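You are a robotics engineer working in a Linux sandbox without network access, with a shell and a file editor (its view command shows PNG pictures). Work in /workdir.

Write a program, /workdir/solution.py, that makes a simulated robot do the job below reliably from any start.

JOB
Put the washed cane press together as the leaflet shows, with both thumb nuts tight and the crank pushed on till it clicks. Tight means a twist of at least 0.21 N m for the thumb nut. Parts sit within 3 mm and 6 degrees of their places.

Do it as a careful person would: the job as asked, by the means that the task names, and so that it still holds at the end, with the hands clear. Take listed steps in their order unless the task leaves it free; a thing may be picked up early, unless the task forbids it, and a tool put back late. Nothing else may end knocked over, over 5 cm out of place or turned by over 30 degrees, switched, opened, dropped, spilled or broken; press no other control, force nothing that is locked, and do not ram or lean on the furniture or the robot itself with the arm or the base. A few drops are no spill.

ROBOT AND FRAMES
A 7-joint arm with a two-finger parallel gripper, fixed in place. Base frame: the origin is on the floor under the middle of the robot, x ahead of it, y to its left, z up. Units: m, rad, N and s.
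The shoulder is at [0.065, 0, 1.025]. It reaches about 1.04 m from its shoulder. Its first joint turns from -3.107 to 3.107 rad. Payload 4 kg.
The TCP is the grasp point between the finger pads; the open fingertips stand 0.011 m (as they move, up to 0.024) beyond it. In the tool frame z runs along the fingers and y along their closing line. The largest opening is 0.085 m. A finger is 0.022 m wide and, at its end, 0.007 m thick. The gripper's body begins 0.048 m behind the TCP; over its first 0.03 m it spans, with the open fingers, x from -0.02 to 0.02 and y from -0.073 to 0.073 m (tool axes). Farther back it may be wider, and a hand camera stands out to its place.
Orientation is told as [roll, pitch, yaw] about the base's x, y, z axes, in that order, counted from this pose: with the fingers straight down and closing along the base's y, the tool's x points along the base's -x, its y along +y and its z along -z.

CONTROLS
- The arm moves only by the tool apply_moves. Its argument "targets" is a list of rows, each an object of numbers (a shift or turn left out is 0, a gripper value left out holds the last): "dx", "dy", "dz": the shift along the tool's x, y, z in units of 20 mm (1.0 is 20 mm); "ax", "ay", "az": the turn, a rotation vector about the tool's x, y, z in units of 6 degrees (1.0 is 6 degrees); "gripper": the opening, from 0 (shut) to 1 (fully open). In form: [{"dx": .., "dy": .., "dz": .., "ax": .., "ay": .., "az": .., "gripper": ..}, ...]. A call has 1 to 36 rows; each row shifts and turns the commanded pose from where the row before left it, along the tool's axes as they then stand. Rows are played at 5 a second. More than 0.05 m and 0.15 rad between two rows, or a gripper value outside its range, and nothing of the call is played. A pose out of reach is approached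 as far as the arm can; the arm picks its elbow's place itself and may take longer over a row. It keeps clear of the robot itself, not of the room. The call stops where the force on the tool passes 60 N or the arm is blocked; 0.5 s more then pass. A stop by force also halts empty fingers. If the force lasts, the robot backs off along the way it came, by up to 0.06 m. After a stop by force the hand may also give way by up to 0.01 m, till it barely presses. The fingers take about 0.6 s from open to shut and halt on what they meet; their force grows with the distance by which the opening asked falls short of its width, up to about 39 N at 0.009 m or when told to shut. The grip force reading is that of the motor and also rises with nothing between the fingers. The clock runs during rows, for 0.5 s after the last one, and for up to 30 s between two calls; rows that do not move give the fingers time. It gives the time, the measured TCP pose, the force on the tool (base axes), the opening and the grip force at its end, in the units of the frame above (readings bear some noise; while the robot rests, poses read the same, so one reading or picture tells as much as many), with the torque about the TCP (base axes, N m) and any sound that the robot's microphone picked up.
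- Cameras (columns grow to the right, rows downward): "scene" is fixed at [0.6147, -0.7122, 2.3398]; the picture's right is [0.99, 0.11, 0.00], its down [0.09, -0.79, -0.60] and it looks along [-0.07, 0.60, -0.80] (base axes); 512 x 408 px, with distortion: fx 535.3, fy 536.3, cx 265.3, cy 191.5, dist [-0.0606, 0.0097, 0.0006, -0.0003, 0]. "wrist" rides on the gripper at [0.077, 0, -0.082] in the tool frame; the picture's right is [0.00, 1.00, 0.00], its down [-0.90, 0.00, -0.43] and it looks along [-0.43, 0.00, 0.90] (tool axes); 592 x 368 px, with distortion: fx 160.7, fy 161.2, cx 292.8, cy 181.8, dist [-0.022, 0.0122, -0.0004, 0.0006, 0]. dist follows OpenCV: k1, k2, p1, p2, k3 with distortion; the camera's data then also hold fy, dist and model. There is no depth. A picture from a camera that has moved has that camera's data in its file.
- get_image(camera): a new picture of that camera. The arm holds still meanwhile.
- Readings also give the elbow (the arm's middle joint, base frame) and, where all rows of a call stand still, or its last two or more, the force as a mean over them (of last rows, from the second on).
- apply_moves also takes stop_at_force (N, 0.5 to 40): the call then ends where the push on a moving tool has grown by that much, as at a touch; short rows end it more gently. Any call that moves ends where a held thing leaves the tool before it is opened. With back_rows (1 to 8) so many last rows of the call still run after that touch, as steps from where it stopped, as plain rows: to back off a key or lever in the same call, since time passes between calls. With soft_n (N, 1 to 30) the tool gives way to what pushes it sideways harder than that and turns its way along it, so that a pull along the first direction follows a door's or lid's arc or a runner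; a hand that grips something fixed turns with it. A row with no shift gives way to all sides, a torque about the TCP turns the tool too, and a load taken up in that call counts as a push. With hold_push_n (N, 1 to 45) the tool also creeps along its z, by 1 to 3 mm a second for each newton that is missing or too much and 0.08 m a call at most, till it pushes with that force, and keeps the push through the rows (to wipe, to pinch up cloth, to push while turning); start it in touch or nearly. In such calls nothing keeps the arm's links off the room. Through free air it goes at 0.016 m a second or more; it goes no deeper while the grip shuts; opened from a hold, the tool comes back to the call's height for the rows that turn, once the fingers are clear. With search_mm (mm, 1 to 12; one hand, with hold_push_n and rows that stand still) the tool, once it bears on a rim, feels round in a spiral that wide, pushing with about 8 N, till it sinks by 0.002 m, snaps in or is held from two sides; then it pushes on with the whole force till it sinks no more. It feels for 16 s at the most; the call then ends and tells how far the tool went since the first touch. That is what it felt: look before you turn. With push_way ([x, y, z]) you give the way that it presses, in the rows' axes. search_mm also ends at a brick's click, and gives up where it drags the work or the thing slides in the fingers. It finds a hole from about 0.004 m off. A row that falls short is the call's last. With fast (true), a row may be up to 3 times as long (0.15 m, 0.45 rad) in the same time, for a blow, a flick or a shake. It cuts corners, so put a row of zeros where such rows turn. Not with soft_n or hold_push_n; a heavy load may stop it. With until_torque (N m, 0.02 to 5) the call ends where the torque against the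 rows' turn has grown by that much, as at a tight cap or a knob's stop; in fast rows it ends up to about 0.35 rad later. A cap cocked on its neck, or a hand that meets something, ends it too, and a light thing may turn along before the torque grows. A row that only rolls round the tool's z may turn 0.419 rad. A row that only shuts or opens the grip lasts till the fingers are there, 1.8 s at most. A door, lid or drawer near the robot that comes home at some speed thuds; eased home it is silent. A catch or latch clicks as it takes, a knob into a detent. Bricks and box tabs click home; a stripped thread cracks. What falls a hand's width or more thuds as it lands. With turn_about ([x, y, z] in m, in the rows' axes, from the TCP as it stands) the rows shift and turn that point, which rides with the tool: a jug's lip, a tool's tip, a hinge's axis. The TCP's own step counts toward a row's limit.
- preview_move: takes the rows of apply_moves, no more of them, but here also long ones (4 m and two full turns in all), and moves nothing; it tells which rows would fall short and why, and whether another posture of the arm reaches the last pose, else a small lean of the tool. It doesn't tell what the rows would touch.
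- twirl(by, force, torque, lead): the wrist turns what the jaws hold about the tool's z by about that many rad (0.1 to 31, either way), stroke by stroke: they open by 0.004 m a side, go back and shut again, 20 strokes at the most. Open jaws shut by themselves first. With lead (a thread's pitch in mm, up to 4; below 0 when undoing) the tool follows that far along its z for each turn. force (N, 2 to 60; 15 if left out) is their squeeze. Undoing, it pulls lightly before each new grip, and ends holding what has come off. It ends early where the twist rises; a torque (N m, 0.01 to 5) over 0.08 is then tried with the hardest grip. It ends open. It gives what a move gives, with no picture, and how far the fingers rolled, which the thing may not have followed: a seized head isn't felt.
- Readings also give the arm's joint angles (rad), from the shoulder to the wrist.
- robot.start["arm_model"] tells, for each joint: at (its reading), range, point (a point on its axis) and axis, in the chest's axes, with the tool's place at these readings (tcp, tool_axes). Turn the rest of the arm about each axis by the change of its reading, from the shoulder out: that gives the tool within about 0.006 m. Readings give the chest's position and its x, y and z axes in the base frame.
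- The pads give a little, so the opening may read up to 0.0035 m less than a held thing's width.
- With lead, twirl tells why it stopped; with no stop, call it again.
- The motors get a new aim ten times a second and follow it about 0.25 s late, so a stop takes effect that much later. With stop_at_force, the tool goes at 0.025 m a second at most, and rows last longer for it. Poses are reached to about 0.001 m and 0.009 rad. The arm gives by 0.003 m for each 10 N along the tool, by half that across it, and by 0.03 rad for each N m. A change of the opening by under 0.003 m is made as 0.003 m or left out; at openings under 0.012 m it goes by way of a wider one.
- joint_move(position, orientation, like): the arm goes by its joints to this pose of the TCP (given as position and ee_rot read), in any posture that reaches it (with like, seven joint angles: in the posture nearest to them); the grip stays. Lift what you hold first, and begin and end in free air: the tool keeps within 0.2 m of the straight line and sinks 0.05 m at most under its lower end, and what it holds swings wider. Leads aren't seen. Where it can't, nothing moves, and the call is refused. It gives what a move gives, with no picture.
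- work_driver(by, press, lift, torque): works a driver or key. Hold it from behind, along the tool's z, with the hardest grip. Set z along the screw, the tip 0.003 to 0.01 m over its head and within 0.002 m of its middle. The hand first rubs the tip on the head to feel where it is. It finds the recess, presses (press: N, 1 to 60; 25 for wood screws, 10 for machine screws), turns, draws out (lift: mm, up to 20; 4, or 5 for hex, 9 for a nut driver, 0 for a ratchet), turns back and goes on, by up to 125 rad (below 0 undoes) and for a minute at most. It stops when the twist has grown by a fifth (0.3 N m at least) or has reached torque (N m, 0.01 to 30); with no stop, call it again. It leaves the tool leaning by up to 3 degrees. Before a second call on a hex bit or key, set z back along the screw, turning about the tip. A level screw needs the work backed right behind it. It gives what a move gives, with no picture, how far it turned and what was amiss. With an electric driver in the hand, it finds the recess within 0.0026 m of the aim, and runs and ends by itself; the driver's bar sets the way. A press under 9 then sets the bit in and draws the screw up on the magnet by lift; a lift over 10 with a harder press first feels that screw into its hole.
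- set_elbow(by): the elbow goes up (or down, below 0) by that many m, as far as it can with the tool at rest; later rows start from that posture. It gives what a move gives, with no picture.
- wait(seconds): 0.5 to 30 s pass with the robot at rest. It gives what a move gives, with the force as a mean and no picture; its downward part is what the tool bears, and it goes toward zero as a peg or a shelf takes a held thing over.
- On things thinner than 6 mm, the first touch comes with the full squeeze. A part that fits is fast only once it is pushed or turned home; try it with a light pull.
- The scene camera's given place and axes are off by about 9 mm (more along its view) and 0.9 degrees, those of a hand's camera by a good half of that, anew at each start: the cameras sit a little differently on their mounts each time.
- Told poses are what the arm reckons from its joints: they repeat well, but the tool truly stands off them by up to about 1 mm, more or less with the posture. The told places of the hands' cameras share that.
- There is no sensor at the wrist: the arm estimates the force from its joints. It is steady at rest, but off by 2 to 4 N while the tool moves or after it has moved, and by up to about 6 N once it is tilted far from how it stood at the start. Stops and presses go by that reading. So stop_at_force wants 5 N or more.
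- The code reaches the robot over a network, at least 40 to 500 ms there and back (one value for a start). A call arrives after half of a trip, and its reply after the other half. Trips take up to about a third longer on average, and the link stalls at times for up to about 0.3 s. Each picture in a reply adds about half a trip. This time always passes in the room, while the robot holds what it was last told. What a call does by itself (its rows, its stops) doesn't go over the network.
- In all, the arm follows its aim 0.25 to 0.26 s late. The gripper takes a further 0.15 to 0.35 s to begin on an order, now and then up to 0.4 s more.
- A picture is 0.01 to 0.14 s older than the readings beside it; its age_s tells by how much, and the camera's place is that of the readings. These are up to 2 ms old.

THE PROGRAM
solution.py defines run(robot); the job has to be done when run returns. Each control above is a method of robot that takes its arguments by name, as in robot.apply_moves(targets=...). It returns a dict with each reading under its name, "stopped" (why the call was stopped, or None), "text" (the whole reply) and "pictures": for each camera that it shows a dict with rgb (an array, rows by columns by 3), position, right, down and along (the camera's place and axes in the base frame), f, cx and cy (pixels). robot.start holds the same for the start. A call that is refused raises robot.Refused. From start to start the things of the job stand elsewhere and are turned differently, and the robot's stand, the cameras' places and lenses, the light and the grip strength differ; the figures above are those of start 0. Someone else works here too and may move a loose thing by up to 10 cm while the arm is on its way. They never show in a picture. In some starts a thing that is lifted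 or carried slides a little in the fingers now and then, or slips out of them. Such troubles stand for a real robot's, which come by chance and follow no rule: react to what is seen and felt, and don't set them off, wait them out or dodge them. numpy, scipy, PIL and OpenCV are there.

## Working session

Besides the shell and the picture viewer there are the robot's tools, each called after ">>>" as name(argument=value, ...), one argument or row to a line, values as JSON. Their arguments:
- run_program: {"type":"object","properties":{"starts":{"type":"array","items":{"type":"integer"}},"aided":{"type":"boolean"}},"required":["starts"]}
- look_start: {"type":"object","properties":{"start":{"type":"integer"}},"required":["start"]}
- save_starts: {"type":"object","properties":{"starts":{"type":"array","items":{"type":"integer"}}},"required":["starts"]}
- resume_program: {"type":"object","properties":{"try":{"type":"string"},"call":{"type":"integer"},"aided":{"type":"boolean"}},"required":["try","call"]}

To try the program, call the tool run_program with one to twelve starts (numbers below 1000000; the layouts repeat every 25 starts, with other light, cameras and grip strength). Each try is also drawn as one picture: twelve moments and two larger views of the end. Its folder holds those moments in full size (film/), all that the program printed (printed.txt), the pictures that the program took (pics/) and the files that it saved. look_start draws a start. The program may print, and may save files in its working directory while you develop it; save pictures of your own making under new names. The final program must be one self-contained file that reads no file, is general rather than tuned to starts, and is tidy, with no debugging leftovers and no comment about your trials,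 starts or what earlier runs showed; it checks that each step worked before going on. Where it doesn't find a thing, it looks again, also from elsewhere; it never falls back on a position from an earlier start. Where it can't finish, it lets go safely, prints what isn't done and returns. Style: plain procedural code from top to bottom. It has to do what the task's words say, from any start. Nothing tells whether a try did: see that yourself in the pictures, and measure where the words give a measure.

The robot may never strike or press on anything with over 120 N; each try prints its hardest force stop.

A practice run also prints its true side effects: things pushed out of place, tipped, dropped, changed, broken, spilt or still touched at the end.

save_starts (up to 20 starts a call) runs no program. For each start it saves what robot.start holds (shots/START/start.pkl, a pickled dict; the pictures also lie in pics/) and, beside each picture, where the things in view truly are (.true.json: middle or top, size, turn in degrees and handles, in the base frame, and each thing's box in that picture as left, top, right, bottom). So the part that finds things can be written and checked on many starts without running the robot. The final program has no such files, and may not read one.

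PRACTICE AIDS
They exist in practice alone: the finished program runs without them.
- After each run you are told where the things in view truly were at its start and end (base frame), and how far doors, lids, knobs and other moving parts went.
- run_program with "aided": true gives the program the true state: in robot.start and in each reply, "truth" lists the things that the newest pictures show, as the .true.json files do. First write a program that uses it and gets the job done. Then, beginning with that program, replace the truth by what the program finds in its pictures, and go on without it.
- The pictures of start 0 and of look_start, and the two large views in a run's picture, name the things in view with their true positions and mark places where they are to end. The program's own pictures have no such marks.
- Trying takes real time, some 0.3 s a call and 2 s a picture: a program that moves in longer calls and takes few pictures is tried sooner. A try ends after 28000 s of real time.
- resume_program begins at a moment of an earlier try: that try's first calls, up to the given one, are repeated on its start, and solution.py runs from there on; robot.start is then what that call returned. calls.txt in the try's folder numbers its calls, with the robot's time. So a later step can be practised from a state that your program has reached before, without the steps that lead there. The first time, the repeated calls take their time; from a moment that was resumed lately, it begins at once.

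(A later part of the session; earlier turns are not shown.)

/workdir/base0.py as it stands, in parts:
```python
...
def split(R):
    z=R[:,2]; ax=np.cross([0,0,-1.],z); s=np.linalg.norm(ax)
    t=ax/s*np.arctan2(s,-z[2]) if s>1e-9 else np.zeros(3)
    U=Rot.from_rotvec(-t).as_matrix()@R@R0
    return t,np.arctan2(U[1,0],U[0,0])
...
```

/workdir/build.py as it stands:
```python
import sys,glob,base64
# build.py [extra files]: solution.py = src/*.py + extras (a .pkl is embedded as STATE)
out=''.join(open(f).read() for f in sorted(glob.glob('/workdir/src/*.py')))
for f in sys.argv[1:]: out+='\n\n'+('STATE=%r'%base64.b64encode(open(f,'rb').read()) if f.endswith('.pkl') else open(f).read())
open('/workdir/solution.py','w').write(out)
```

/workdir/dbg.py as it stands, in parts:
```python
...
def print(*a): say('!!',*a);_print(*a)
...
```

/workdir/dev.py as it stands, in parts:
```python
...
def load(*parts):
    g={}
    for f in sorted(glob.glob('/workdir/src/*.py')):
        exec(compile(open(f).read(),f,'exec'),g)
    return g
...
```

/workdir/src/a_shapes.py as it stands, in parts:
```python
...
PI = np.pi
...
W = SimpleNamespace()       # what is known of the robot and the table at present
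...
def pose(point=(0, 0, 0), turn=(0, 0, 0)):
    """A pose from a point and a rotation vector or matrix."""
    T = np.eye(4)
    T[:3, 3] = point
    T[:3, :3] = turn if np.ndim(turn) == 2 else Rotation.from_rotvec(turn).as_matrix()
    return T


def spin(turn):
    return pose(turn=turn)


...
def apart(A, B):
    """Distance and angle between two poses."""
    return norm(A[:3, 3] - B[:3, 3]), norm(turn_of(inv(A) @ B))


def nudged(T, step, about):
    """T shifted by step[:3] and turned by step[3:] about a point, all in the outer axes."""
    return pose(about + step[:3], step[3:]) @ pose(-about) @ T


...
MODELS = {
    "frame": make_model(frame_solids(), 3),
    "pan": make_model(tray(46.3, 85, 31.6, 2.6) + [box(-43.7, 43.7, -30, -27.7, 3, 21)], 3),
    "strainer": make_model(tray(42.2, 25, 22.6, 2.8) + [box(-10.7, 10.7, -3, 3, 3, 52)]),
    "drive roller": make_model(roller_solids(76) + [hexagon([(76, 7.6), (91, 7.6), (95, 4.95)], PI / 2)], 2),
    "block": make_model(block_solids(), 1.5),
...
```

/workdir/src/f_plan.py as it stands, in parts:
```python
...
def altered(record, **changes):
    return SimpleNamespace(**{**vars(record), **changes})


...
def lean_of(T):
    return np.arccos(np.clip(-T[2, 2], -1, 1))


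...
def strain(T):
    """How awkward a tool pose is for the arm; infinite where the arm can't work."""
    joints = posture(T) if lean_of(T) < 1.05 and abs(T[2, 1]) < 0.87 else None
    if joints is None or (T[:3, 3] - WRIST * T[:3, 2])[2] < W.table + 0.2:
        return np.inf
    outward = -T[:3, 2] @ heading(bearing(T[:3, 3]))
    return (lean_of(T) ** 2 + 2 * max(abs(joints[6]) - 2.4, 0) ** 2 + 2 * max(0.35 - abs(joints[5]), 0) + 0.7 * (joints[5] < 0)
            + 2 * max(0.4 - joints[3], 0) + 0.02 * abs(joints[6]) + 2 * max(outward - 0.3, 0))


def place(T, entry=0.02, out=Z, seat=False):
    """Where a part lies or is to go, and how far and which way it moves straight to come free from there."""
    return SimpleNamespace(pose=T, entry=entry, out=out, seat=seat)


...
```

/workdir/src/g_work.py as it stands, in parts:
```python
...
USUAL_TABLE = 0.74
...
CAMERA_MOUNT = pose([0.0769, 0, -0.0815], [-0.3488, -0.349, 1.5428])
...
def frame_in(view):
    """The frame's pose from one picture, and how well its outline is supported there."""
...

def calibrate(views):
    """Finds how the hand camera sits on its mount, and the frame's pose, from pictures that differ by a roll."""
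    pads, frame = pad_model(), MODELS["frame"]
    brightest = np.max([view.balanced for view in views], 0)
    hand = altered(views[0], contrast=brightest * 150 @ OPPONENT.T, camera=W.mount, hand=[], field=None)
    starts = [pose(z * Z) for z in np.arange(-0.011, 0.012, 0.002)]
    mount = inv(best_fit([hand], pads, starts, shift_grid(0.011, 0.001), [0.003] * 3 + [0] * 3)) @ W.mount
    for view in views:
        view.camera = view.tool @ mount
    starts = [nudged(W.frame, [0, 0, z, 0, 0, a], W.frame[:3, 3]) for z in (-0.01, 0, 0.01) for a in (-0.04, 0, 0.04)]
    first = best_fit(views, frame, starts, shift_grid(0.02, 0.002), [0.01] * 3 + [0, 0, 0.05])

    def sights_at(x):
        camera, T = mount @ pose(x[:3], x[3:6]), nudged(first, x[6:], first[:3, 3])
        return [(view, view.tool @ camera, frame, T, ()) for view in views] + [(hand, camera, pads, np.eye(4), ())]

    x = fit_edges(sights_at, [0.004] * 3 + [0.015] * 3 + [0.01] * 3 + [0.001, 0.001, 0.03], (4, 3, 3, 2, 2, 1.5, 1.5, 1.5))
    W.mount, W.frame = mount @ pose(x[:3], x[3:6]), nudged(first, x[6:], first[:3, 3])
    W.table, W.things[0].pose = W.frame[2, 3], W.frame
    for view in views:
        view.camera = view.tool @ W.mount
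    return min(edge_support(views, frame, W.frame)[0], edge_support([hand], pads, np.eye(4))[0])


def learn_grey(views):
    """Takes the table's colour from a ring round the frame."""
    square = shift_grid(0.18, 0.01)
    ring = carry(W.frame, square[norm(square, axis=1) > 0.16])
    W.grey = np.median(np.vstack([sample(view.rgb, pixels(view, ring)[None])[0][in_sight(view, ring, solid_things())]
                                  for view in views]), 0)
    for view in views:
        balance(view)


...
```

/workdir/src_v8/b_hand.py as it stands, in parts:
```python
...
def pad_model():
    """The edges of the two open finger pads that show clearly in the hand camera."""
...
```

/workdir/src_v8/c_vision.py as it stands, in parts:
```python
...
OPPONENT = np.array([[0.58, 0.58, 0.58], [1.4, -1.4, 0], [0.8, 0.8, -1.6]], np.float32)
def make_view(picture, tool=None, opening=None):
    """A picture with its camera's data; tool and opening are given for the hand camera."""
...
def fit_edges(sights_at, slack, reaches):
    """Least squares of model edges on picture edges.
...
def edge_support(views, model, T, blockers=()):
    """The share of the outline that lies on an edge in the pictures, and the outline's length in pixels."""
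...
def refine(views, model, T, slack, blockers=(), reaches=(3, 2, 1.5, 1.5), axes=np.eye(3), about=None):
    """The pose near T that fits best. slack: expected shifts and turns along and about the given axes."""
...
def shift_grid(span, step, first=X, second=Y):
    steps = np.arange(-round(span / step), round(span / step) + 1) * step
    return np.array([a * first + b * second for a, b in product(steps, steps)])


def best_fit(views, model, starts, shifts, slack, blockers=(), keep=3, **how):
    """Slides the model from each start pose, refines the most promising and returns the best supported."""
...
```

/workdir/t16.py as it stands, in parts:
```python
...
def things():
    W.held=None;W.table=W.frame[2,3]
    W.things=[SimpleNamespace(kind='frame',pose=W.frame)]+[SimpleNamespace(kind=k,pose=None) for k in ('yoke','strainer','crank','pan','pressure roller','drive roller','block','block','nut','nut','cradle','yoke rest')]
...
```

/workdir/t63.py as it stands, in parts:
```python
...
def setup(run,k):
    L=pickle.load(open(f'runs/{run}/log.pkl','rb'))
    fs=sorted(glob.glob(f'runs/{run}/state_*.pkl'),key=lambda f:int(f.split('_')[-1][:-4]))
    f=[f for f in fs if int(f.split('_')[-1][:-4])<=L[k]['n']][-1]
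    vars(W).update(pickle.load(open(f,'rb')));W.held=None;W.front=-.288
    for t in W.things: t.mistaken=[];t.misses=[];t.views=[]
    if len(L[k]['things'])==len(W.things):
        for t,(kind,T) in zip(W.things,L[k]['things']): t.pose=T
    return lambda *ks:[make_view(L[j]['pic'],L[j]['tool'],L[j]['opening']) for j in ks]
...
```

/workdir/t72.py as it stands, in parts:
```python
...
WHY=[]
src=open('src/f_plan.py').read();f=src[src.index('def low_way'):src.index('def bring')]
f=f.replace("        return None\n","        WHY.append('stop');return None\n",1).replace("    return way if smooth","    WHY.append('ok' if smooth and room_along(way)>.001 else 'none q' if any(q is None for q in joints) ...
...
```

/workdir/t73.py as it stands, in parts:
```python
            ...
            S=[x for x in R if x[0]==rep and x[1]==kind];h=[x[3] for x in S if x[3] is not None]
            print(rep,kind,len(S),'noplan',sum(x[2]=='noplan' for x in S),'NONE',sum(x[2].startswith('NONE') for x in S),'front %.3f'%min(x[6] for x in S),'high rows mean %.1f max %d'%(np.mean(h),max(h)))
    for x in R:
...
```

```bash
cd /workdir && cat > t74.py <<'E'
from dev import *
def one(d):
    L=pickle.load(open(d,'rb'))
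    fs=sorted(glob.glob(d[:-7]+'state_*.pkl'),key=lambda f:int(f.split('_')[-1][:-4]))
    if not fs or len(L)<7 or L[0]['n']>8: return None
    S=pickle.load(open(fs[0],'rb'));vars(W).update(S);F=W.frame;m=MODELS['frame']
    views=[make_view(l['pic'],l['tool'],l['opening']) for l in L[1:6]]
    G=refine(views,m,F@spin(PI*Z),[.003]*3+[0,0,.02])
    W.mount=CAMERA_MOUNT;W.grey=None;W.table=USUAL_TABLE;v=make_view(L[0]['pic'],L[0]['tool'],L[0]['opening'])
    T,s=frame_in(v);T2=refine([v],m,T@spin(PI*Z),[.01]*3+[0,0,.05])
    return d[5:-8],round(edge_support(views,m,F)[0],2),round(edge_support(views,m,G)[0],2),'first',round(s,2),round(edge_support([v],m,T2)[0],2),'front %.3f'%S.get('front',0),'leaflet',S['things'][1].pose is not None
from multiprocessing import Pool
R=[r for r in Pool(2).map(one,sorted(glob.glob('runs/04[048]*/log.pkl')+glob.glob('runs/039*/log.pkl'))) if r]
for r in sorted(R,key=lambda r:r[1]-r[2])[:8]: print(*r)
print(len(R),'first margin',sorted(round(float(r[4]-r[5]),2) for r in R)[:10])
E
python t74.py
```

```text
048_start194 0.47 0.68 first 0.44 0.64 front -0.208 leaflet False
039_start140 0.55 0.41 first 0.53 0.4 front 0.000 leaflet True
039_start153 0.57 0.42 first 0.57 0.4 front 0.000 leaflet True
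044_start181 0.58 0.43 first 0.55 0.41 front 0.000 leaflet True
040_start154 0.62 0.46 first 0.45 0.45 front 0.000 leaflet True
040_start164 0.58 0.42 first 0.48 0.38 front 0.000 leaflet True
040_start157 0.62 0.45 first 0.3 0.28 front 0.000 leaflet True
044_start179 0.63 0.46 first 0.66 0.48 front 0.000 leaflet True
36 first margin [-0.2, -0.07, -0.02, 0.0, 0.02, 0.02, 0.06, 0.1, 0.12, 0.13]
```

```bash
cd /workdir && python - <<'E'
p='src/g_work.py';s=open(p).read()
old=s[s.index('def calibrate('):s.index('def learn_grey(')]
new='''def fit_frame(views, hand, pads, mount, rough):
    """The camera's mount and the frame's pose that suit the pictures best, and the share of the outline they explain."""
    frame = MODELS["frame"]
    for view in views:
        view.camera = view.tool @ mount
    starts = [nudged(rough, [0, 0, z, 0, 0, a], rough[:3, 3]) for z in (-0.01, 0, 0.01) for a in (-0.04, 0, 0.04)]
    first = best_fit(views, frame, starts, shift_grid(0.02, 0.002), [0.01] * 3 + [0, 0, 0.05])

    def poses_at(x):
        return mount @ pose(x[:3], x[3:6]), nudged(first, x[6:], first[:3, 3])

    def sights_at(x):
        camera, T = poses_at(x)
        return [(view, view.tool @ camera, frame, T, ()) for view in views] + [(hand, camera, pads, np.eye(4), ())]

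    slack = [0.004] * 3 + [0.015] * 3 + [0.01] * 3 + [0.001, 0.001, 0.03]
    camera, T = poses_at(fit_edges(sights_at, slack, (4, 3, 3, 2, 2, 1.5, 1.5, 1.5)))
    return camera, T, edge_support(views, frame, T)[0]


def calibrate(views):
    """Finds how the hand camera sits on its mount, and the frame's pose, from pictures that differ by a roll.
    The frame looks much the same from both ends, so both are tried."""
    pads, brightest = pad_model(), np.max([view.balanced for view in views], 0)
    hand = altered(views[0], contrast=brightest * 150 @ OPPONENT.T, camera=W.mount, hand=[], field=None)
    starts = [pose(z * Z) for z in np.arange(-0.011, 0.012, 0.002)]
    mount = inv(best_fit([hand], pads, starts, shift_grid(0.011, 0.001), [0.003] * 3 + [0] * 3)) @ W.mount
    fits = [fit_frame(views, hand, pads, mount, W.frame @ spin(end * Z)) for end in (0, PI)]
    W.mount, W.frame, support = max(fits, key=lambda fit: fit[2])
    W.table, W.things[0].pose, hand.camera = W.frame[2, 3], W.frame, W.mount
    for view in views:
        view.camera = view.tool @ W.mount
    return min(support, edge_support([hand], pads, np.eye(4))[0])


'''
s=s.replace(old,new);open(p,'w').write(s)
p='src/f_plan.py';s=open(p).read()
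old=s[s.index("    return (lean_of(T) ** 2"):s.index("def place(")]
s=s.replace(old,'''    elbow, bend, roll = joints[3], joints[5], abs(joints[6])
    return (lean_of(T) ** 2 + 2 * max(outward - 0.3, 0) + 2 * max(0.4 - elbow, 0)
            + 2 * max(0.35 - abs(bend), 0) + 0.7 * (bend < 0) + 2 * max(roll - 2.4, 0) ** 2 + 0.02 * roll)


''');open(p,'w').write(s)
E
cat > t76.py <<'E'
from dev import *
import dev
G=dev._g;FF=G['fit_frame'];S_=[]
def ff(*a):
    r=FF(*a);S_.append(round(float(r[2]),2));return r
G['fit_frame']=ff
def one(d):
    L=pickle.load(open(d,'rb'))
    fs=sorted(glob.glob(d[:-7]+'state_*.pkl'),key=lambda f:int(f.split('_')[-1][:-4]))
    if not fs or len(L)<7 or L[0]['n']>8: return None
    S=pickle.load(open(fs[0],'rb'));vars(W).update(S);F,M=W.frame,W.mount
    W.mount=CAMERA_MOUNT;W.grey=None;W.table=USUAL_TABLE;V=[make_view(l['pic'],l['tool'],l['opening']) for l in L[:6]]
    W.frame,s=frame_in(V[0]);S_.clear();r=calibrate(V[1:])
    sc=make_view({**json.load(open(d[:-7]+'pics/000_scene.json')),'rgb':cv2.imread(d[:-7]+'pics/000_scene.png')[...,::-1]}) if glob.glob(d[:-7]+'pics/000_scene.json') else None
    h=None
    if sc:
        W.table=USUAL_TABLE;hint,hs=frame_in(sc);h=(round(float(hs),2),round(float(np.degrees(apart(hint,W.frame)[1]))))
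    return d[5:-8],list(S_),round(float(r),2),'moved %.1f mm %.1f deg'%(apart(F,W.frame)[0]*1e3,np.degrees(apart(F,W.frame)[1])),h
from multiprocessing import Pool
R=[r for r in Pool(2).map(one,sorted(glob.glob('runs/04[0348]*/log.pkl')+glob.glob('runs/03[789]*/log.pkl'))) if r]
for r in sorted(R,key=lambda r:r[1][0]-r[1][1])[:6]: print(*r)
print(len(R),[r for r in R if r[4] and r[4][1]>10],sum(r[4] is not None for r in R),min(r[2] for r in R),sorted(r[3] for r in R)[-3:])
E
python t76.py; ls runs/048_start194/pics | head -5
```

```text
048_start194 [0.46, 0.66] 0.66 moved 0.1 mm 180.0 deg (0.64, 1)
038_start140 [0.55, 0.41] 0.55 moved 0.0 mm 0.0 deg (0.65, 1)
039_start140 [0.55, 0.41] 0.55 moved 0.0 mm 0.0 deg (0.65, 1)
038_start141 [0.58, 0.43] 0.58 moved 0.0 mm 0.0 deg (0.62, 0)
037_start134 [0.56, 0.41] 0.56 moved 0.0 mm 0.0 deg (0.55, 0)
039_start153 [0.56, 0.41] 0.56 moved 0.0 mm 0.0 deg (0.59, 1)
58 [] 58 0.55 ['moved 0.0 mm 0.0 deg', 'moved 0.0 mm 0.0 deg', 'moved 0.1 mm 180.0 deg']
000_scene.json
000_scene.png
000_wrist.json
000_wrist.png
005_wrist.json
```

```bash
cd /workdir && python build.py && python t45.py && wc -l solution.py && ls
```

```text
unused globals ['run']
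attrs never read []
long lines []
1809 lines
1808 solution.py
a.txt
b.txt
base0.py
build.py
cal.pkl
cal2.pkl
cal3.pkl
crank171.pkl
data.py
dbg.py
dev.py
ex1.py
ex10.py
ex11.py
ex12.py
ex13.py
ex14.py
ex15.py
ex16.py
ex17.py
ex18.py
ex2.py
ex3.py
ex4.py
ex5.py
ex6.py
ex7.py
ex8.py
ex9.py
final_v7.py
final_v8.py
fitframe.py
fitlib.py
fitparts.py
fitshape.py
frames_scene.pkl
mont.py
parts.py
pics
rep.py
runs
shots
show.py
solution.py
src
src_v1
src_v2
src_v3
src_v4
src_v5
src_v6
src_v7
src_v8
start0
t1.py
t10.py
t11.py
t12.py
t13.py
t14.py
t15.py
t16.py
t17.py
t18.py
t19.py
t2.py
t20.py
t21.py
t22.py
t23.py
t24.py
t25.py
t26.py
t27.py
t28.py
t29.py
t3.py
t30.py
t31.py
t32.py
t33.py
t34.py
t35.py
t36.py
t37.py
t38.py
t39.py
t4.py
t40.py
t41.py
t42.py
t43.py
t44.py
t45.py
t46.py
t47.py
t48.py
t49.py
t5.py
t50.py
t51.py
t52.py
t53.py
t54.py
t55.py
t56.py
t57.py
t58.py
t59.py
t6.py
t60.py
t61.py
t62.py
t63.py
t64.py
t65.py
t66.py
t67.py
t68.py
t69.py
t7.py
t70.py
t71.py
t72.py
t73.py
t74.py
t75.py
t76.py
t8.py
t9.py
v
view.py
```

```bash
cd /workdir && cp solution.py final_v9.py && cp -r src src_v9 && sed -n 1,620p solution.py
```

```text
"""Puts the cane press together in the leaflet's order.

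Every thing is a set of convex solids. Its pose comes from fitting the edges of these solids to the hand
camera's pictures; the same solids serve to plan grips and paths that touch nothing else.
Poses are 4 x 4 matrices in m. The press frame's axes: x to the crank side, y to the back, z up from the table.
"""
from functools import lru_cache
from itertools import product
from types import SimpleNamespace

import cv2
import numpy as np
from numpy.linalg import inv, norm
from scipy.ndimage import maximum_filter1d
from scipy.spatial import ConvexHull
from scipy.spatial.transform import Rotation

MM = 0.001
PI = np.pi
X, Y, Z = np.eye(3)
W = SimpleNamespace()       # what is known of the robot and the table at present


# ---------------------------------------------------------------- poses and solids

def pose(point=(0, 0, 0), turn=(0, 0, 0)):
    """A pose from a point and a rotation vector or matrix."""
    T = np.eye(4)
    T[:3, 3] = point
    T[:3, :3] = turn if np.ndim(turn) == 2 else Rotation.from_rotvec(turn).as_matrix()
    return T


def spin(turn):
    return pose(turn=turn)


def carry(T, points):
    return np.asarray(points) @ T[:3, :3].T + T[:3, 3]


def turn_of(T):
    return Rotation.from_matrix(T[:3, :3]).as_rotvec()


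def apart(A, B):
    """Distance and angle between two poses."""
    return norm(A[:3, 3] - B[:3, 3]), norm(turn_of(inv(A) @ B))


def nudged(T, step, about):
    """T shifted by step[:3] and turned by step[3:] about a point, all in the outer axes."""
    return pose(about + step[:3], step[3:]) @ pose(-about) @ T


def box(x0, x1, y0, y1, z0, z1):
    return np.array(list(product((x0, x1), (y0, y1), (z0, z1))), float)


def lathe(axis, profile, centre=(0, 0), sides=28):
    """A solid of revolution about an axis (0, 1, 2) from (height, radius) pairs."""
    turns = np.arange(sides) * 2 * PI / sides
    points = [(h, centre[0] + r * np.cos(t), centre[1] + r * np.sin(t)) for h, r in profile for t in turns]
    return np.roll(points, axis, axis=1)


def hexagon(profile, roll):
    return carry(spin(roll * X), lathe(0, profile, sides=6))


def tray(x, y, height, wall):
    return [box(-x, x, -y, y, 0, 3), box(-x, wall - x, -y, y, 3, height), box(x - wall, x, -y, y, 3, height),
            box(wall - x, x - wall, -y, wall - y, 3, height), box(wall - x, x - wall, y - wall, y, 3, height)]


def depths(model, points):
    """How far each point lies outside each solid (negative inside)."""
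    return np.maximum.reduceat(points @ model.planes[:, :3].T + model.planes[:, 3], model.first, axis=1)


def make_model(solids_mm, spacing=2.0):
    """Face planes of the solids, and points along their free edges with direction and the two face normals."""
    solids = [np.asarray(s, float) * MM for s in solids_mm]
    planes, first, edges = [], [], []
    for k, corners in enumerate(solids):
        hull = ConvexHull(corners)
        first.append(len(planes))
        planes += list(np.unique(hull.equations.round(7), axis=0))
        for i, side in product(range(len(hull.simplices)), range(3)):
            j = hull.neighbors[i, side]
            if j > i and hull.equations[i, :3] @ hull.equations[j, :3] < 0.9999:
                ends = corners[np.delete(hull.simplices[i], side)]
                edges.append((k, ends[0], ends[1] - ends[0], hull.equations[[i, j], :3]))
    owner, start, stretch, normals = (np.array(column) for column in zip(*edges))
    corners = np.vstack(solids)
    model = SimpleNamespace(solids=solids, corners=corners, planes=np.array(planes), first=np.array(first),
                            middle=(corners.min(0) + corners.max(0)) / 2, half=np.ptp(corners, axis=0) / 2)
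    model.radius = norm(corners - model.middle, axis=1).max()
    length = norm(stretch, axis=1)
    count = np.maximum(1, np.round(length / (spacing * MM)).astype(int))
    e = np.repeat(np.arange(len(edges)), count)
    points = start[e] + stretch[e] * np.concatenate([(np.arange(n) + 0.5) / n for n in count])[:, None]
    along, normals = stretch[e] / length[e, None], normals[e]
    free = np.ones(len(points), bool)
    for k in (0, 1):
        beyond = np.cross(along, normals[:, k])
        beyond *= np.sign((beyond * normals[:, 1 - k]).sum(1))[:, None]
        outside = depths(model, points + 2e-4 * beyond - 1e-4 * normals[:, k])
        outside[np.arange(len(points)), owner[e]] = 1
        free &= outside.min(1) > 0
    model.points, model.along, model.normals = points[free], along[free], normals[free]
    model.length = (length / count)[e][free]
    model.sharp = (model.normals[:, 0] * model.normals[:, 1]).sum(1) < 0.8
    return model


def gap(first, A, second, B):
    """About how far two models stand apart at the poses A and B; below zero they overlap."""
    least = 0.03
    for model, other, T in ((first, second, inv(A) @ B), (second, first, inv(B) @ A)):
        points = carry(T, other.points)
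        points = points[(np.abs(points - model.middle) < model.half + least).all(1)]
        least = depths(model, points).min(initial=least)
    return least


def is_hidden(model, eye, points):
    """Whether the solids block the line from the eye to each point (model axes)."""
    height = model.planes[:, :3] @ eye + model.planes[:, 3] + 5e-5
    slope = (points - eye) @ model.planes[:, :3].T
    slope[np.abs(slope) < 1e-12] = 1e-12
    meet = -height / slope
    enter = np.maximum.reduceat(np.where(slope < 0, meet, 0), model.first, axis=1)
    leave = np.minimum.reduceat(np.where(slope > 0, meet, 1), model.first, axis=1)
    return (np.maximum(enter, 0) < np.minimum(leave, 1)).any(1)


# ---------------------------------------------------------------- the press and its parts (sizes in mm)

BASE_TOP, SLOT_FOOT, CHEEK_TOP, STUD_TOP = 10, 107, 198, 223
STUDS = [(55, 28), (-55, -28)]


def frame_solids():
    solids = [box(-85, 85, -130, 75, 0, BASE_TOP), box(-30, 30, -119, -115, BASE_TOP, BASE_TOP + 4.5),
              box(-30, 30, 58, 62, BASE_TOP, BASE_TOP + 4.5)]
    post = [(8.6, SLOT_FOOT), (42, SLOT_FOOT), (42, CHEEK_TOP), (11.5, CHEEK_TOP), (8.6, CHEEK_TOP - 5)]
    for side in (1, -1):
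        solids.append(box(49 * side, 61 * side, -42, 42, BASE_TOP, SLOT_FOOT))
        solids += [[(x * side, y * end, z) for x in (49, 61) for y, z in post] for end in (1, -1)]
    return solids + [lathe(2, [(CHEEK_TOP, 3.7), (STUD_TOP, 3.7)], stud, 12) for stud in STUDS]


def roller_solids(shaft_end):
    return [lathe(0, [(-40.4, 24), (40.4, 24)]), lathe(0, [(-47.6, 10.2), (47.6, 10.2)], sides=16),
            lathe(0, [(-68, 8), (shaft_end, 8)], sides=16)]


def block_solids():
    flange = [(11.4, 4), (11.4, 33), (8.5, 33), (7.6, 29.6), (7.6, 7.4), (8.5, 4)]
    core = [(7, 0), (8.2, 1.7), (8.2, 35.3), (7, 37)]
    return [[(x * side, y, z) for y in (-14, 14) for x, z in flange] for side in (1, -1)] + [
        [(x, y * side, z) for x in (-7.6, 7.6) for side in (1, -1) for y, z in core]]


MODELS = {
    "frame": make_model(frame_solids(), 3),
    "pan": make_model(tray(46.3, 85, 31.6, 2.6) + [box(-43.7, 43.7, -30, -27.7, 3, 21)], 3),
    "strainer": make_model(tray(42.2, 25, 22.6, 2.8) + [box(-10.7, 10.7, -3, 3, 3, 52)]),
    "drive roller": make_model(roller_solids(76) + [hexagon([(76, 7.6), (91, 7.6), (95, 4.95)], PI / 2)], 2),
    "block": make_model(block_solids(), 1.5),
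    "pressure roller": make_model(roller_solids(68), 2.5),
    "yoke": make_model([box(-70, 70, -42, 42, 0, 7.5), box(-21.5, 21.5, -7, 7, 7.5, 32.3),
                        box(50, 60, -7.3, 7.3, -22, 0), box(-60, -50, -7.3, 7.3, -22, 0)]
                       + [lathe(2, [(7.5, 5), (7.7, 5)], stud, 16) for stud in STUDS], 2.5),
    "nut": make_model([lathe(2, [(5.2, 15.5), (18.2, 15.5)], sides=24), lathe(2, [(0, 9), (5.2, 9)], sides=16),
                       lathe(2, [(18.2, 3.9), (18.4, 3.9)], sides=12)], 1.5),
    "crank": make_model([lathe(0, [(0, 13), (28, 13)], sides=24), box(20.4, 26.8, 0, 90, -7, 7),
                         lathe(0, [(26.8, 9), (34, 12.6), (92.4, 12.6), (98, 8.3)], (82, 0), 20),
                         hexagon([(-0.3, 7.85), (0, 7.85)], 0)]),
    "leaflet": make_model([[(x, y, z) for x in (-210, 210) for y, z in ((-95, 0), (-91, 0), (46, 265), (50, 265))],
                           [(x, y, z) for x in (-150, 150) for y, z in ((-88, 0), (96, 0), (30, 220))]], 8),
    "cradle": make_model([box(-50, 50, -85, 85, 0, 9)] + [box(x - 4, x + 4, y - 3, y + 3, 9, 18)
                                                        for x in (-30, 30) for y in (-69, -26, 26, 69)], 4),
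    "yoke rest": make_model([box(-35, 35, -45, 45, 0, 6), box(-35, 35, -34, -26, 6, 24), box(-35, 35, 26, 34, 6, 24)], 3),
}


# ---------------------------------------------------------------- the hand (tool axes, mm)

FULL_OPEN, PAD_HALF = 0.085, 0.011


def tip_of(opening):
    """How far the fingertips stand beyond the TCP; they swing on links."""
    return np.sqrt(0.0571 ** 2 - (opening / 2 - 0.0049) ** 2) - 0.0325


@lru_cache
def hand_model(opening, whole=True):
    """The fingers and the gripper's body; if whole, also the palm, the cameras and the wrist."""
    half, tip = opening / 2 / MM, tip_of(opening) / MM
    solids = []
    for s in (1, -1):
        solids.append(box(-11, 11, s * half, s * (half + 7.5), tip - 38, tip))
        solids.append([(x, s * y, z) for x in (-11, 11) for y, z in
                       ((half + 7, tip - 6), (half + 12, tip - 12), (half + 15, tip - 38), (half + 7, tip - 38))])
        solids.append([(x, s * y, z) for x in (-19.5, 19.5) for y, z in
                       ((half + 2, tip - 39), (half + 14, tip - 37), (half + 31, tip - 58), (half / 3 + 59, -78),
                        (45, -100), (8, -100), (8, -82), (half + 2, tip - 48))])
    solids += [box(-31, 31, -38, 38, -100, -68), lathe(2, [(-145, 39), (-88, 39)], sides=12)]
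    if whole:
        solids += [box(-11, 11, -20, 20, -68, -46.5), box(30, 100, -15, 15, -112, -80), box(30, 80, -46, 46, -168, -138),
                   box(-60, -30, -15, 15, -140, -95), lathe(2, [(-360, 46), (-145, 46)], sides=12)]
    return make_model(solids, 4 if whole else 50)


def pad_model():
    """The edges of the two open finger pads that show clearly in the hand camera."""
    model = make_model([box(-10.5, 9.1, s * 45.3, s * 50.7, -25.1, 10.2) for s in (1, -1)]
                       + [box(-10.5, 8.7, s * 42.55, s * 45.3, -25.1, 10.2) for s in (1, -1)], 1)
    x, y, z = model.points.T / MM
    clear = np.where(np.abs(y) > 45.2, x > 9, (np.abs(y) < 42.6) & (x < 8.5) & (z > -24.6))
    for field in ("points", "along", "normals", "length", "sharp"):
        setattr(model, field, getattr(model, field)[clear])
    return model


# ---------------------------------------------------------------- pictures

OPPONENT = np.array([[0.58, 0.58, 0.58], [1.4, -1.4, 0], [0.8, 0.8, -1.6]], np.float32)


def make_view(picture, tool=None, opening=None):
    """A picture with its camera's data; tool and opening are given for the hand camera."""
    axes = Rotation.from_matrix(np.column_stack([picture["right"], picture["down"], picture["along"]]))
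    told = pose(picture["position"], axes.as_matrix())
    rgb = cv2.GaussianBlur(np.asarray(picture["rgb"], np.float32), (0, 0), 0.6)
    view = SimpleNamespace(rgb=rgb, camera=told, tool=tool, opening=opening, hand=[],
                           focal=np.array([picture["f"], picture.get("fy", picture["f"])]),
                           centre=np.array([picture["cx"], picture["cy"]]),
                           dist=np.array(picture.get("dist", np.zeros(5)), float))
    if tool is not None:
        view.camera = tool @ W.mount
        view.hand = [(hand_model(round(opening, 3), False), tool)]
    balance(view)
    return view


def balance(view):
    """Takes the camera's colour cast and brightness out of a picture, by the table's grey once that is known."""
    grey = usual_grey(view.rgb)
    if view.tool is not None and W.grey is not None:
        grey = W.grey * min(grey.mean() / W.grey.mean(), 1.12)
    view.balanced = view.rgb / grey
    view.contrast = (view.balanced * 150) @ OPPONENT.T
    view.colours, view.field = {}, None


def usual_grey(rgb):
    """The middle of the picture's dull, fairly bright pixels."""
    spots = rgb[::3, ::3].reshape(-1, 3) + 1
    spots = spots[spots.min(1) > 0.8 * np.median(spots.min(1))]
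    grey = np.median(spots, axis=0)
    for _ in range(3):
        tint = np.ptp(spots / grey, axis=1) / (spots / grey).mean(1)
        grey = np.median(spots[tint <= np.median(tint)], axis=0)
    return grey.astype(np.float32)


def ramp(value, low, high):
    return np.clip((value - low) / (high - low), 0, 1)


def colour_map(view, colour):
    """How well each pixel has this colour, from 0 to 1."""
    if colour not in view.colours:
        r, g, b = np.moveaxis(view.balanced, 2, 0) + 0.03
        top, low = np.maximum(np.maximum(r, g), b), np.minimum(np.minimum(r, g), b)
        strength = (top - low) / top
        hue = (g - b) / np.maximum(r - b, 0.02)
        warm = ramp(strength, 0.2, 0.35) * ramp(r / top, 0.9, 0.98)
        glint = ramp(strength, 0.12, 0.24) * ramp(r / top, 0.9, 0.96) * ramp(hue, 0.66, 0.76) * ramp(top, 1.1, 1.3)
        view.colours[colour] = {
            "green": lambda: ramp(g / np.maximum(r, b), 1.08, 1.2),
            "red": lambda: warm * ramp(hue, 0.24, 0.14) * ramp(r / g, 1.4, 1.7),
            "brown": lambda: warm * ramp(hue, 0.08, 0.16) * ramp(hue, 0.5, 0.4),
            "wood": lambda: warm * ramp(hue, 0.33, 0.43) * ramp(hue, 0.72, 0.62),
            "brass": lambda: np.maximum(warm * ramp(hue, 0.5, 0.6) * ramp(strength, 0.42, 0.58), glint),
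            "black": lambda: ramp(top, 0.68, 0.5) * ramp(strength, 0.35, 0.2),
            "steel": lambda: ramp(top, 0.3, 0.5) * ramp(strength, 0.3, 0.18),
        }[colour]().astype(np.float32)
    return view.colours[colour]


def pixels(view, points, camera=None):
    seen = carry(inv(view.camera if camera is None else camera), points)
    depth = np.maximum(seen[..., 2], 1e-3)
    x, y = seen[..., 0] / depth, seen[..., 1] / depth
    k1, k2, p1, p2, k3 = view.dist
    r = np.minimum(x * x + y * y, 6)
    gain = 1 + r * (k1 + r * (k2 + r * k3))
    return np.stack([x * gain + 2 * p1 * x * y + p2 * (r + 2 * x * x),
                     y * gain + p1 * (r + 2 * y * y) + 2 * p2 * x * y], -1) * view.focal + view.centre


def sample(image, spots):
    spots = np.clip(spots, -1e4, 1e4).astype(np.float32)
    return cv2.remap(image, spots[..., 0], spots[..., 1], cv2.INTER_LINEAR, borderMode=cv2.BORDER_REPLICATE)


def in_sight(view, points, blockers):
    """Which points lie inside the picture with neither the hand nor a blocker in front of them."""
    spots = pixels(view, points)
    shown = ((spots > 3) & (spots < np.array(view.rgb.shape[1::-1]) - 4)).all(1)
    shown &= (points - view.camera[:3, 3]) @ view.camera[:3, 2] > 0.01
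    for model, T in view.hand + list(blockers):
        if shown.any():
            back = inv(T)
            shown[shown] = ~is_hidden(model, carry(back, view.camera[:3, 3]), carry(back, points[shown]))
    return shown


def outline(view, model, T, blockers=()):
    """The edge points that show: in model axes, in the picture, their normals there, and their weights."""
    eye = carry(inv(T), view.camera[:3, 3])
    facing = (model.normals * (eye - model.points)[:, None]).sum(2) > 0
    shown = np.flatnonzero((facing[:, 0] != facing[:, 1]) | (facing[:, 0] & model.sharp))
    shown = shown[in_sight(view, carry(T, model.points[shown]), [(model, T), *blockers])]
    points = model.points[shown]
    spots = pixels(view, carry(T, points))
    stretch = pixels(view, carry(T, points + model.along[shown] * model.length[shown, None])) - spots
    size = norm(stretch, axis=1) + 1e-9
    return points, spots, stretch[:, ::-1] * [1, -1] / size[:, None], np.minimum(size, 4)


def edges_near(view, spots, normals, reach):
    """For each spot the offset along its normal to the likeliest edge, and that edge's clearness."""
    steps = np.arange(-np.ceil(2 * reach) - 2, np.ceil(2 * reach) + 3) / 2
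    across = spots[:, None] + steps[:, None] * normals[:, None]
    along = (normals[:, ::-1] * [1, -1])[:, None]
    profile = sum(sample(view.contrast, across + k * along) for k in (-1.2, 0, 1.2)) / 3
    slope = norm(profile[:, 2:] - profile[:, :-2], axis=2)
    left, mid, right = slope[:, :-2], slope[:, 1:-1], slope[:, 2:]
    peak = (mid >= left) & (mid > right)
    offset = np.where(peak, steps[2:-2] + 0.25 * (left - right) / np.minimum(left - 2 * mid + right, -1e-6), 0)
    clear = peak * mid ** 2 / (mid ** 2 + 80)
    best = (np.sqrt(mid) * clear * np.exp(-2 * (offset / reach) ** 2)).argmax(1)
    rows = np.arange(len(spots))
    return offset[rows, best], clear[rows, best]


def fit_edges(sights_at, slack, reaches):
    """Least squares of model edges on picture edges.

    sights_at(x) lists (view, camera pose, model, model pose, blockers) for the unknowns x, which start at zero
    and are expected to stay within about slack. Returns x.
    """
    x = np.zeros(len(slack))
    free = np.flatnonzero(slack)
    stiffness = 1 / np.square(np.asarray(slack)[free])
    for reach in reaches:
        marks = []
        for view, camera, model, T, blockers in sights_at(x):
            view.camera = camera
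            points, spots, normals, weights = outline(view, model, T, blockers)
            offsets, clear = edges_near(view, spots, normals, reach) if len(points) else (weights, weights)
            marks.append((points, spots + normals * offsets[:, None], normals, weights * clear))

        def misses(at):
            return np.concatenate([((pixels(view, carry(T, points), camera) - spots) * normals).sum(1)
                                   for (view, camera, _, T, _), (points, spots, normals, _) in zip(sights_at(at), marks)])

        miss = misses(x)
        slopes = np.column_stack([(misses(x + 1e-5 * np.eye(len(x))[k]) - miss) / 1e-5 for k in free])
        weights = np.concatenate([mark[3] for mark in marks]) / 4
        step = np.zeros(len(free))
        for _ in range(5):
            trust = slopes.T * (weights / (1 + ((miss + slopes @ step) / (0.25 * reach)) ** 2))
            step = -np.linalg.solve(trust @ slopes + np.diag(stiffness), trust @ miss + stiffness * x[free])
        x[free] += step
    return x


def edge_support(views, model, T, blockers=()):
    """The share of the outline that lies on an edge in the pictures, and the outline's length in pixels."""
    found = total = 0
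    for view in views:
        points, spots, normals, weights = outline(view, model, T, blockers)
        if len(points):
            offsets, clear = edges_near(view, spots, normals, 2.5)
            found += (weights * clear * np.exp(-offsets ** 2)).sum()
            total += weights.sum()
    return found / max(total, 20), total


def refine(views, model, T, slack, blockers=(), reaches=(3, 2, 1.5, 1.5), axes=np.eye(3), about=None):
    """The pose near T that fits best. slack: expected shifts and turns along and about the given axes."""
    about = carry(T, model.middle) if about is None else about

    def moved(x):
        return nudged(T, np.concatenate([axes @ x[:3], axes @ x[3:]]), about)

    def sights_at(x):
        at = moved(x)
        return [(view, view.camera, model, at, blockers) for view in views]

    return moved(fit_edges(sights_at, slack, reaches))


def edge_field(contrast, blur):
    """Edge directions as doubled angles, so that both sides of a line count alike and clutter cancels."""
    smooth = cv2.GaussianBlur(contrast, (0, 0), blur)
    gx, gy = (cv2.Sobel(smooth, cv2.CV_32F, *order) * blur / 4 for order in ((1, 0), (0, 1)))
    xx, yy, xy = (gx * gx).sum(2), (gy * gy).sum(2), (gx * gy).sum(2)
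    return np.dstack([xx - yy, 2 * xy]) / (xx + yy + 60)[..., None]


def slide(views, model, T, shifts, blockers=()):
    """How well the outline would lie on edges after each of these small shifts."""
    score, total = np.zeros(len(shifts)), 0
    for view in views:
        points, _, normals, weights = outline(view, model, T, blockers)
        if len(points):
            if view.field is None:
                view.field = edge_field(view.contrast, 0.7)
            some = slice(None, None, 1 + len(points) // 120)
            doubled = np.column_stack([normals[:, 0] ** 2 - normals[:, 1] ** 2, 2 * normals[:, 0] * normals[:, 1]])
            field = sample(view.field, pixels(view, carry(T, points[some]) + shifts[:, None]))
            score += (field * doubled[some]).sum(2) @ weights[some] * weights.sum() / weights[some].sum()
            total += weights.sum()
    return score / max(total, 20)


def shift_grid(span, step, first=X, second=Y):
    steps = np.arange(-round(span / step), round(span / step) + 1) * step
    return np.array([a * first + b * second for a, b in product(steps, steps)])


def best_fit(views, model, starts, shifts, slack, blockers=(), keep=3, **how):
    """Slides the model from each start pose, refines the most promising and returns the best supported."""
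    tried = []
    for T in starts:
        score = slide(views, model, T, shifts, blockers)
        tried.append((score.max(), pose(shifts[score.argmax()]) @ T))
    tried.sort(key=lambda pair: -pair[0])
    fits = [refine(views, model, T, slack, blockers, **how) for _, T in tried[:keep]]
    return max(fits, key=lambda T: edge_support(views, model, T, blockers)[0])


# ---------------------------------------------------------------- the arm

SHOULDER = np.array([0.06, 0, 1.025])
UPPER_ARM, FOREARM, WRIST, LONGEST = 0.4208, 0.3143, 0.3095, 0.728
DOWN = np.diag([-1.0, 1, -1])
FLIP = np.diag([-1.0, -1, 1])


class Setback(Exception):
    """A move that did not work out, and may work when tried afresh."""


class NoWay(Setback):
    """A move that was not begun, since no free way was found for it."""


class Miss(Setback):
    """A grip that failed because things don't lie as they were thought to."""


class Unseen(Setback):
    """A search of the whole table that found nothing."""


def bearing(point):
    return np.arctan2(point[1] - SHOULDER[1], point[0] - SHOULDER[0])


def heading(angle):
    return np.array([np.cos(angle), np.sin(angle), 0])


def upright(point, yaw):
    """The tool pointing down, with its camera on the side that yaw points to."""
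    return pose(point, Rotation.from_rotvec((yaw + PI) * Z).as_matrix() @ DOWN)


def posture(T):
    """Joint angles that reach T with the elbow straight up, or None."""
    wrist = T[:3, 3] - WRIST * T[:3, 2] - SHOULDER
    out = np.hypot(wrist[0], wrist[1])
    span = np.hypot(out, wrist[2])
    if not 0.25 < span < LONGEST or out < 0.14:
        return None
    swing = np.arctan2(wrist[1], wrist[0])
    elbow = np.arccos((span ** 2 - UPPER_ARM ** 2 - FOREARM ** 2) / (2 * UPPER_ARM * FOREARM))
    lift = np.arctan2(out, wrist[2]) - np.arctan2(FOREARM * np.sin(elbow), UPPER_ARM + FOREARM * np.cos(elbow))
    ahead, cos, sin = heading(swing), np.cos(lift + elbow), np.sin(lift + elbow)
    rest = np.array([cos * ahead - sin * Z, [-ahead[1], ahead[0], 0], sin * ahead + cos * Z]) @ T[:3, :3] @ FLIP
    side = 1 if rest[0, 2] > 0 else -1
    twist, roll = np.arctan2(side * rest[1, 2], side * rest[0, 2]), np.arctan2(side * rest[2, 1], -side * rest[2, 0])
    bend = side * np.arccos(np.clip(rest[2, 2], -1, 1))
    return np.array([swing, lift, 0, elbow, -twist, bend, -roll]) if abs(bend) < 1.99 and abs(roll) < 2.97 else None


def tool_at(joints):
    T = pose(SHOULDER, joints[0] * Z) @ spin(joints[1] * Y) @ pose(UPPER_ARM * Z, -joints[2] * Z)
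    T = T @ spin(joints[3] * Y) @ pose(FOREARM * Z, -joints[4] * Z) @ spin(joints[5] * Y)
    return T @ pose(WRIST * Z, -joints[6] * Z) @ spin(FLIP)


def within_reach(T):
    """T, drawn toward the shoulder's axis as far as the arm's length and the wrist's bend ask."""
    inward = -heading(bearing(T[:3, 3] - WRIST * T[:3, 2]))
    drawn = T.copy()
    for _ in range(70):
        if posture(drawn) is not None:
            return drawn
        drawn[:3, 3] += 0.004 * inward
    return T


def note(reply):
    W.reply = reply
    W.tool = pose(reply["position"], Rotation.from_euler("xyz", reply["ee_rot"]).as_matrix() @ DOWN)
    W.opening = reply["opening"]
    W.knocks += "passed its limit" in str(reply["stopped"])
    W.clicked |= any(sound in str(reply.get("heard")) for sound in ("click", "snap"))
    if W.held and (W.opening < 0.5 * W.grip.width or "left the tool" in str(reply["stopped"])):
        thing, W.held = W.held, None
        thing.pose, thing.lost_at = None, carry(W.tool @ W.in_hand, MODELS[thing.kind].middle)
        raise Setback(f"the {thing.kind} left the fingers")
    return reply


def between(A, B, share):
    return pose(A[:3, 3] + share * (B[:3, 3] - A[:3, 3]), A[:3, :3]) @ spin(share * turn_of(inv(A) @ B))


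def line(A, B, step, turn=0.12):
    """Evenly spaced poses after A, up to B."""
    distance, angle = apart(A, B)
    count = int(np.ceil(max(distance / step, angle / turn, 1)))
    return [between(A, B, (k + 1) / count) for k in range(count)]


def play(poses, **options):
    """Moves the tool through the poses; tells whether it got to the end."""
    rows, poses = [], [step for A, B in zip([W.tool] + poses, poses) for step in line(A, B, 0.045, 0.14)]
    for A, B in zip([W.tool] + poses, poses):
        step = inv(A) @ B
        values = [*step[:3, 3] / 0.02, *turn_of(step) / np.radians(6)]
        rows.append(dict(zip(("dx", "dy", "dz", "ax", "ay", "az"), map(float, values))))
    for k in range(0, len(rows), 36):
        if note(W.robot.apply_moves(targets=rows[k:k + 36], **options))["stopped"]:
            return False
    return True


def move(poses):
    """Moves through free air."""
    if not play(poses):
        raise Setback(W.reply["stopped"])


def go(goal, step=0.03):
    move(line(W.tool, goal, step))


def set_fingers(opening):
    rows = [{"gripper": float(np.clip(opening / FULL_OPEN, 0, 1))}] + [{"dz": 0.0}] * 3
    return note(W.robot.apply_moves(targets=rows))


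def swing_to(T):
    """Goes to T by the joints; where the robot finds no way of its own, row by row along the same arc."""
    angles, joints = Rotation.from_matrix(T[:3, :3] @ DOWN).as_euler("xyz"), posture(T)
    try:
        reply = note(W.robot.joint_move(position=T[:3, 3].tolist(), orientation=angles.tolist(), like=joints.tolist()))
        if reply["stopped"]:
            raise Setback(reply["stopped"])
    except W.robot.Refused:
        way = [W.tool] + [tool_at(q) for q in np.linspace(W.reply["joint angles"], joints, 12)[1:-1]] + [T]
        move([step for A, B in zip(way, way[1:]) for step in line(A, B, 0.03)])
        go(T)


def settle(goal):
    """Goes to a nearby pose in free air and takes out what the arm falls short by."""
    for _ in range(3):
        go(goal, 0.01)
        distance, angle = apart(W.tool, goal)
        if distance < 0.0006 and angle < 0.006:
            return


def press(way, force, rows=3, **options):
    """Pushes along a direction (base axes) with a steady force."""
    return note(W.robot.apply_moves(targets=[{"dz": 0.0}] * rows, hold_push_n=force,
                                    push_way=(way @ W.tool[:3, :3]).tolist(), **options))


def look():
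    note(W.robot.wait(seconds=0.5))
    return make_view(W.robot.get_image(camera="wrist")["pictures"]["wrist"], W.tool, W.opening)


# ---------------------------------------------------------------- finding things on the table

CELL = 0.004
GRID = np.moveaxis(np.mgrid[-0.25:1.0:CELL, -0.9:1.0:CELL], 0, -1)
LEVEL = np.zeros(3)
EASILY_MOVED = ("nut", "block", "cradle", "yoke rest")


def looks(colour, solids, falls=(), lies=(LEVEL,), lift=0.0):
    """How a thing shows: its colour and the solids that have it, the turns in which it may lie after a fall,
    those in which it is laid out, and how high its usual support is."""
    return SimpleNamespace(colour=colour, solids=solids, lies=lies, rests=(*lies, *falls), lift=lift)
```

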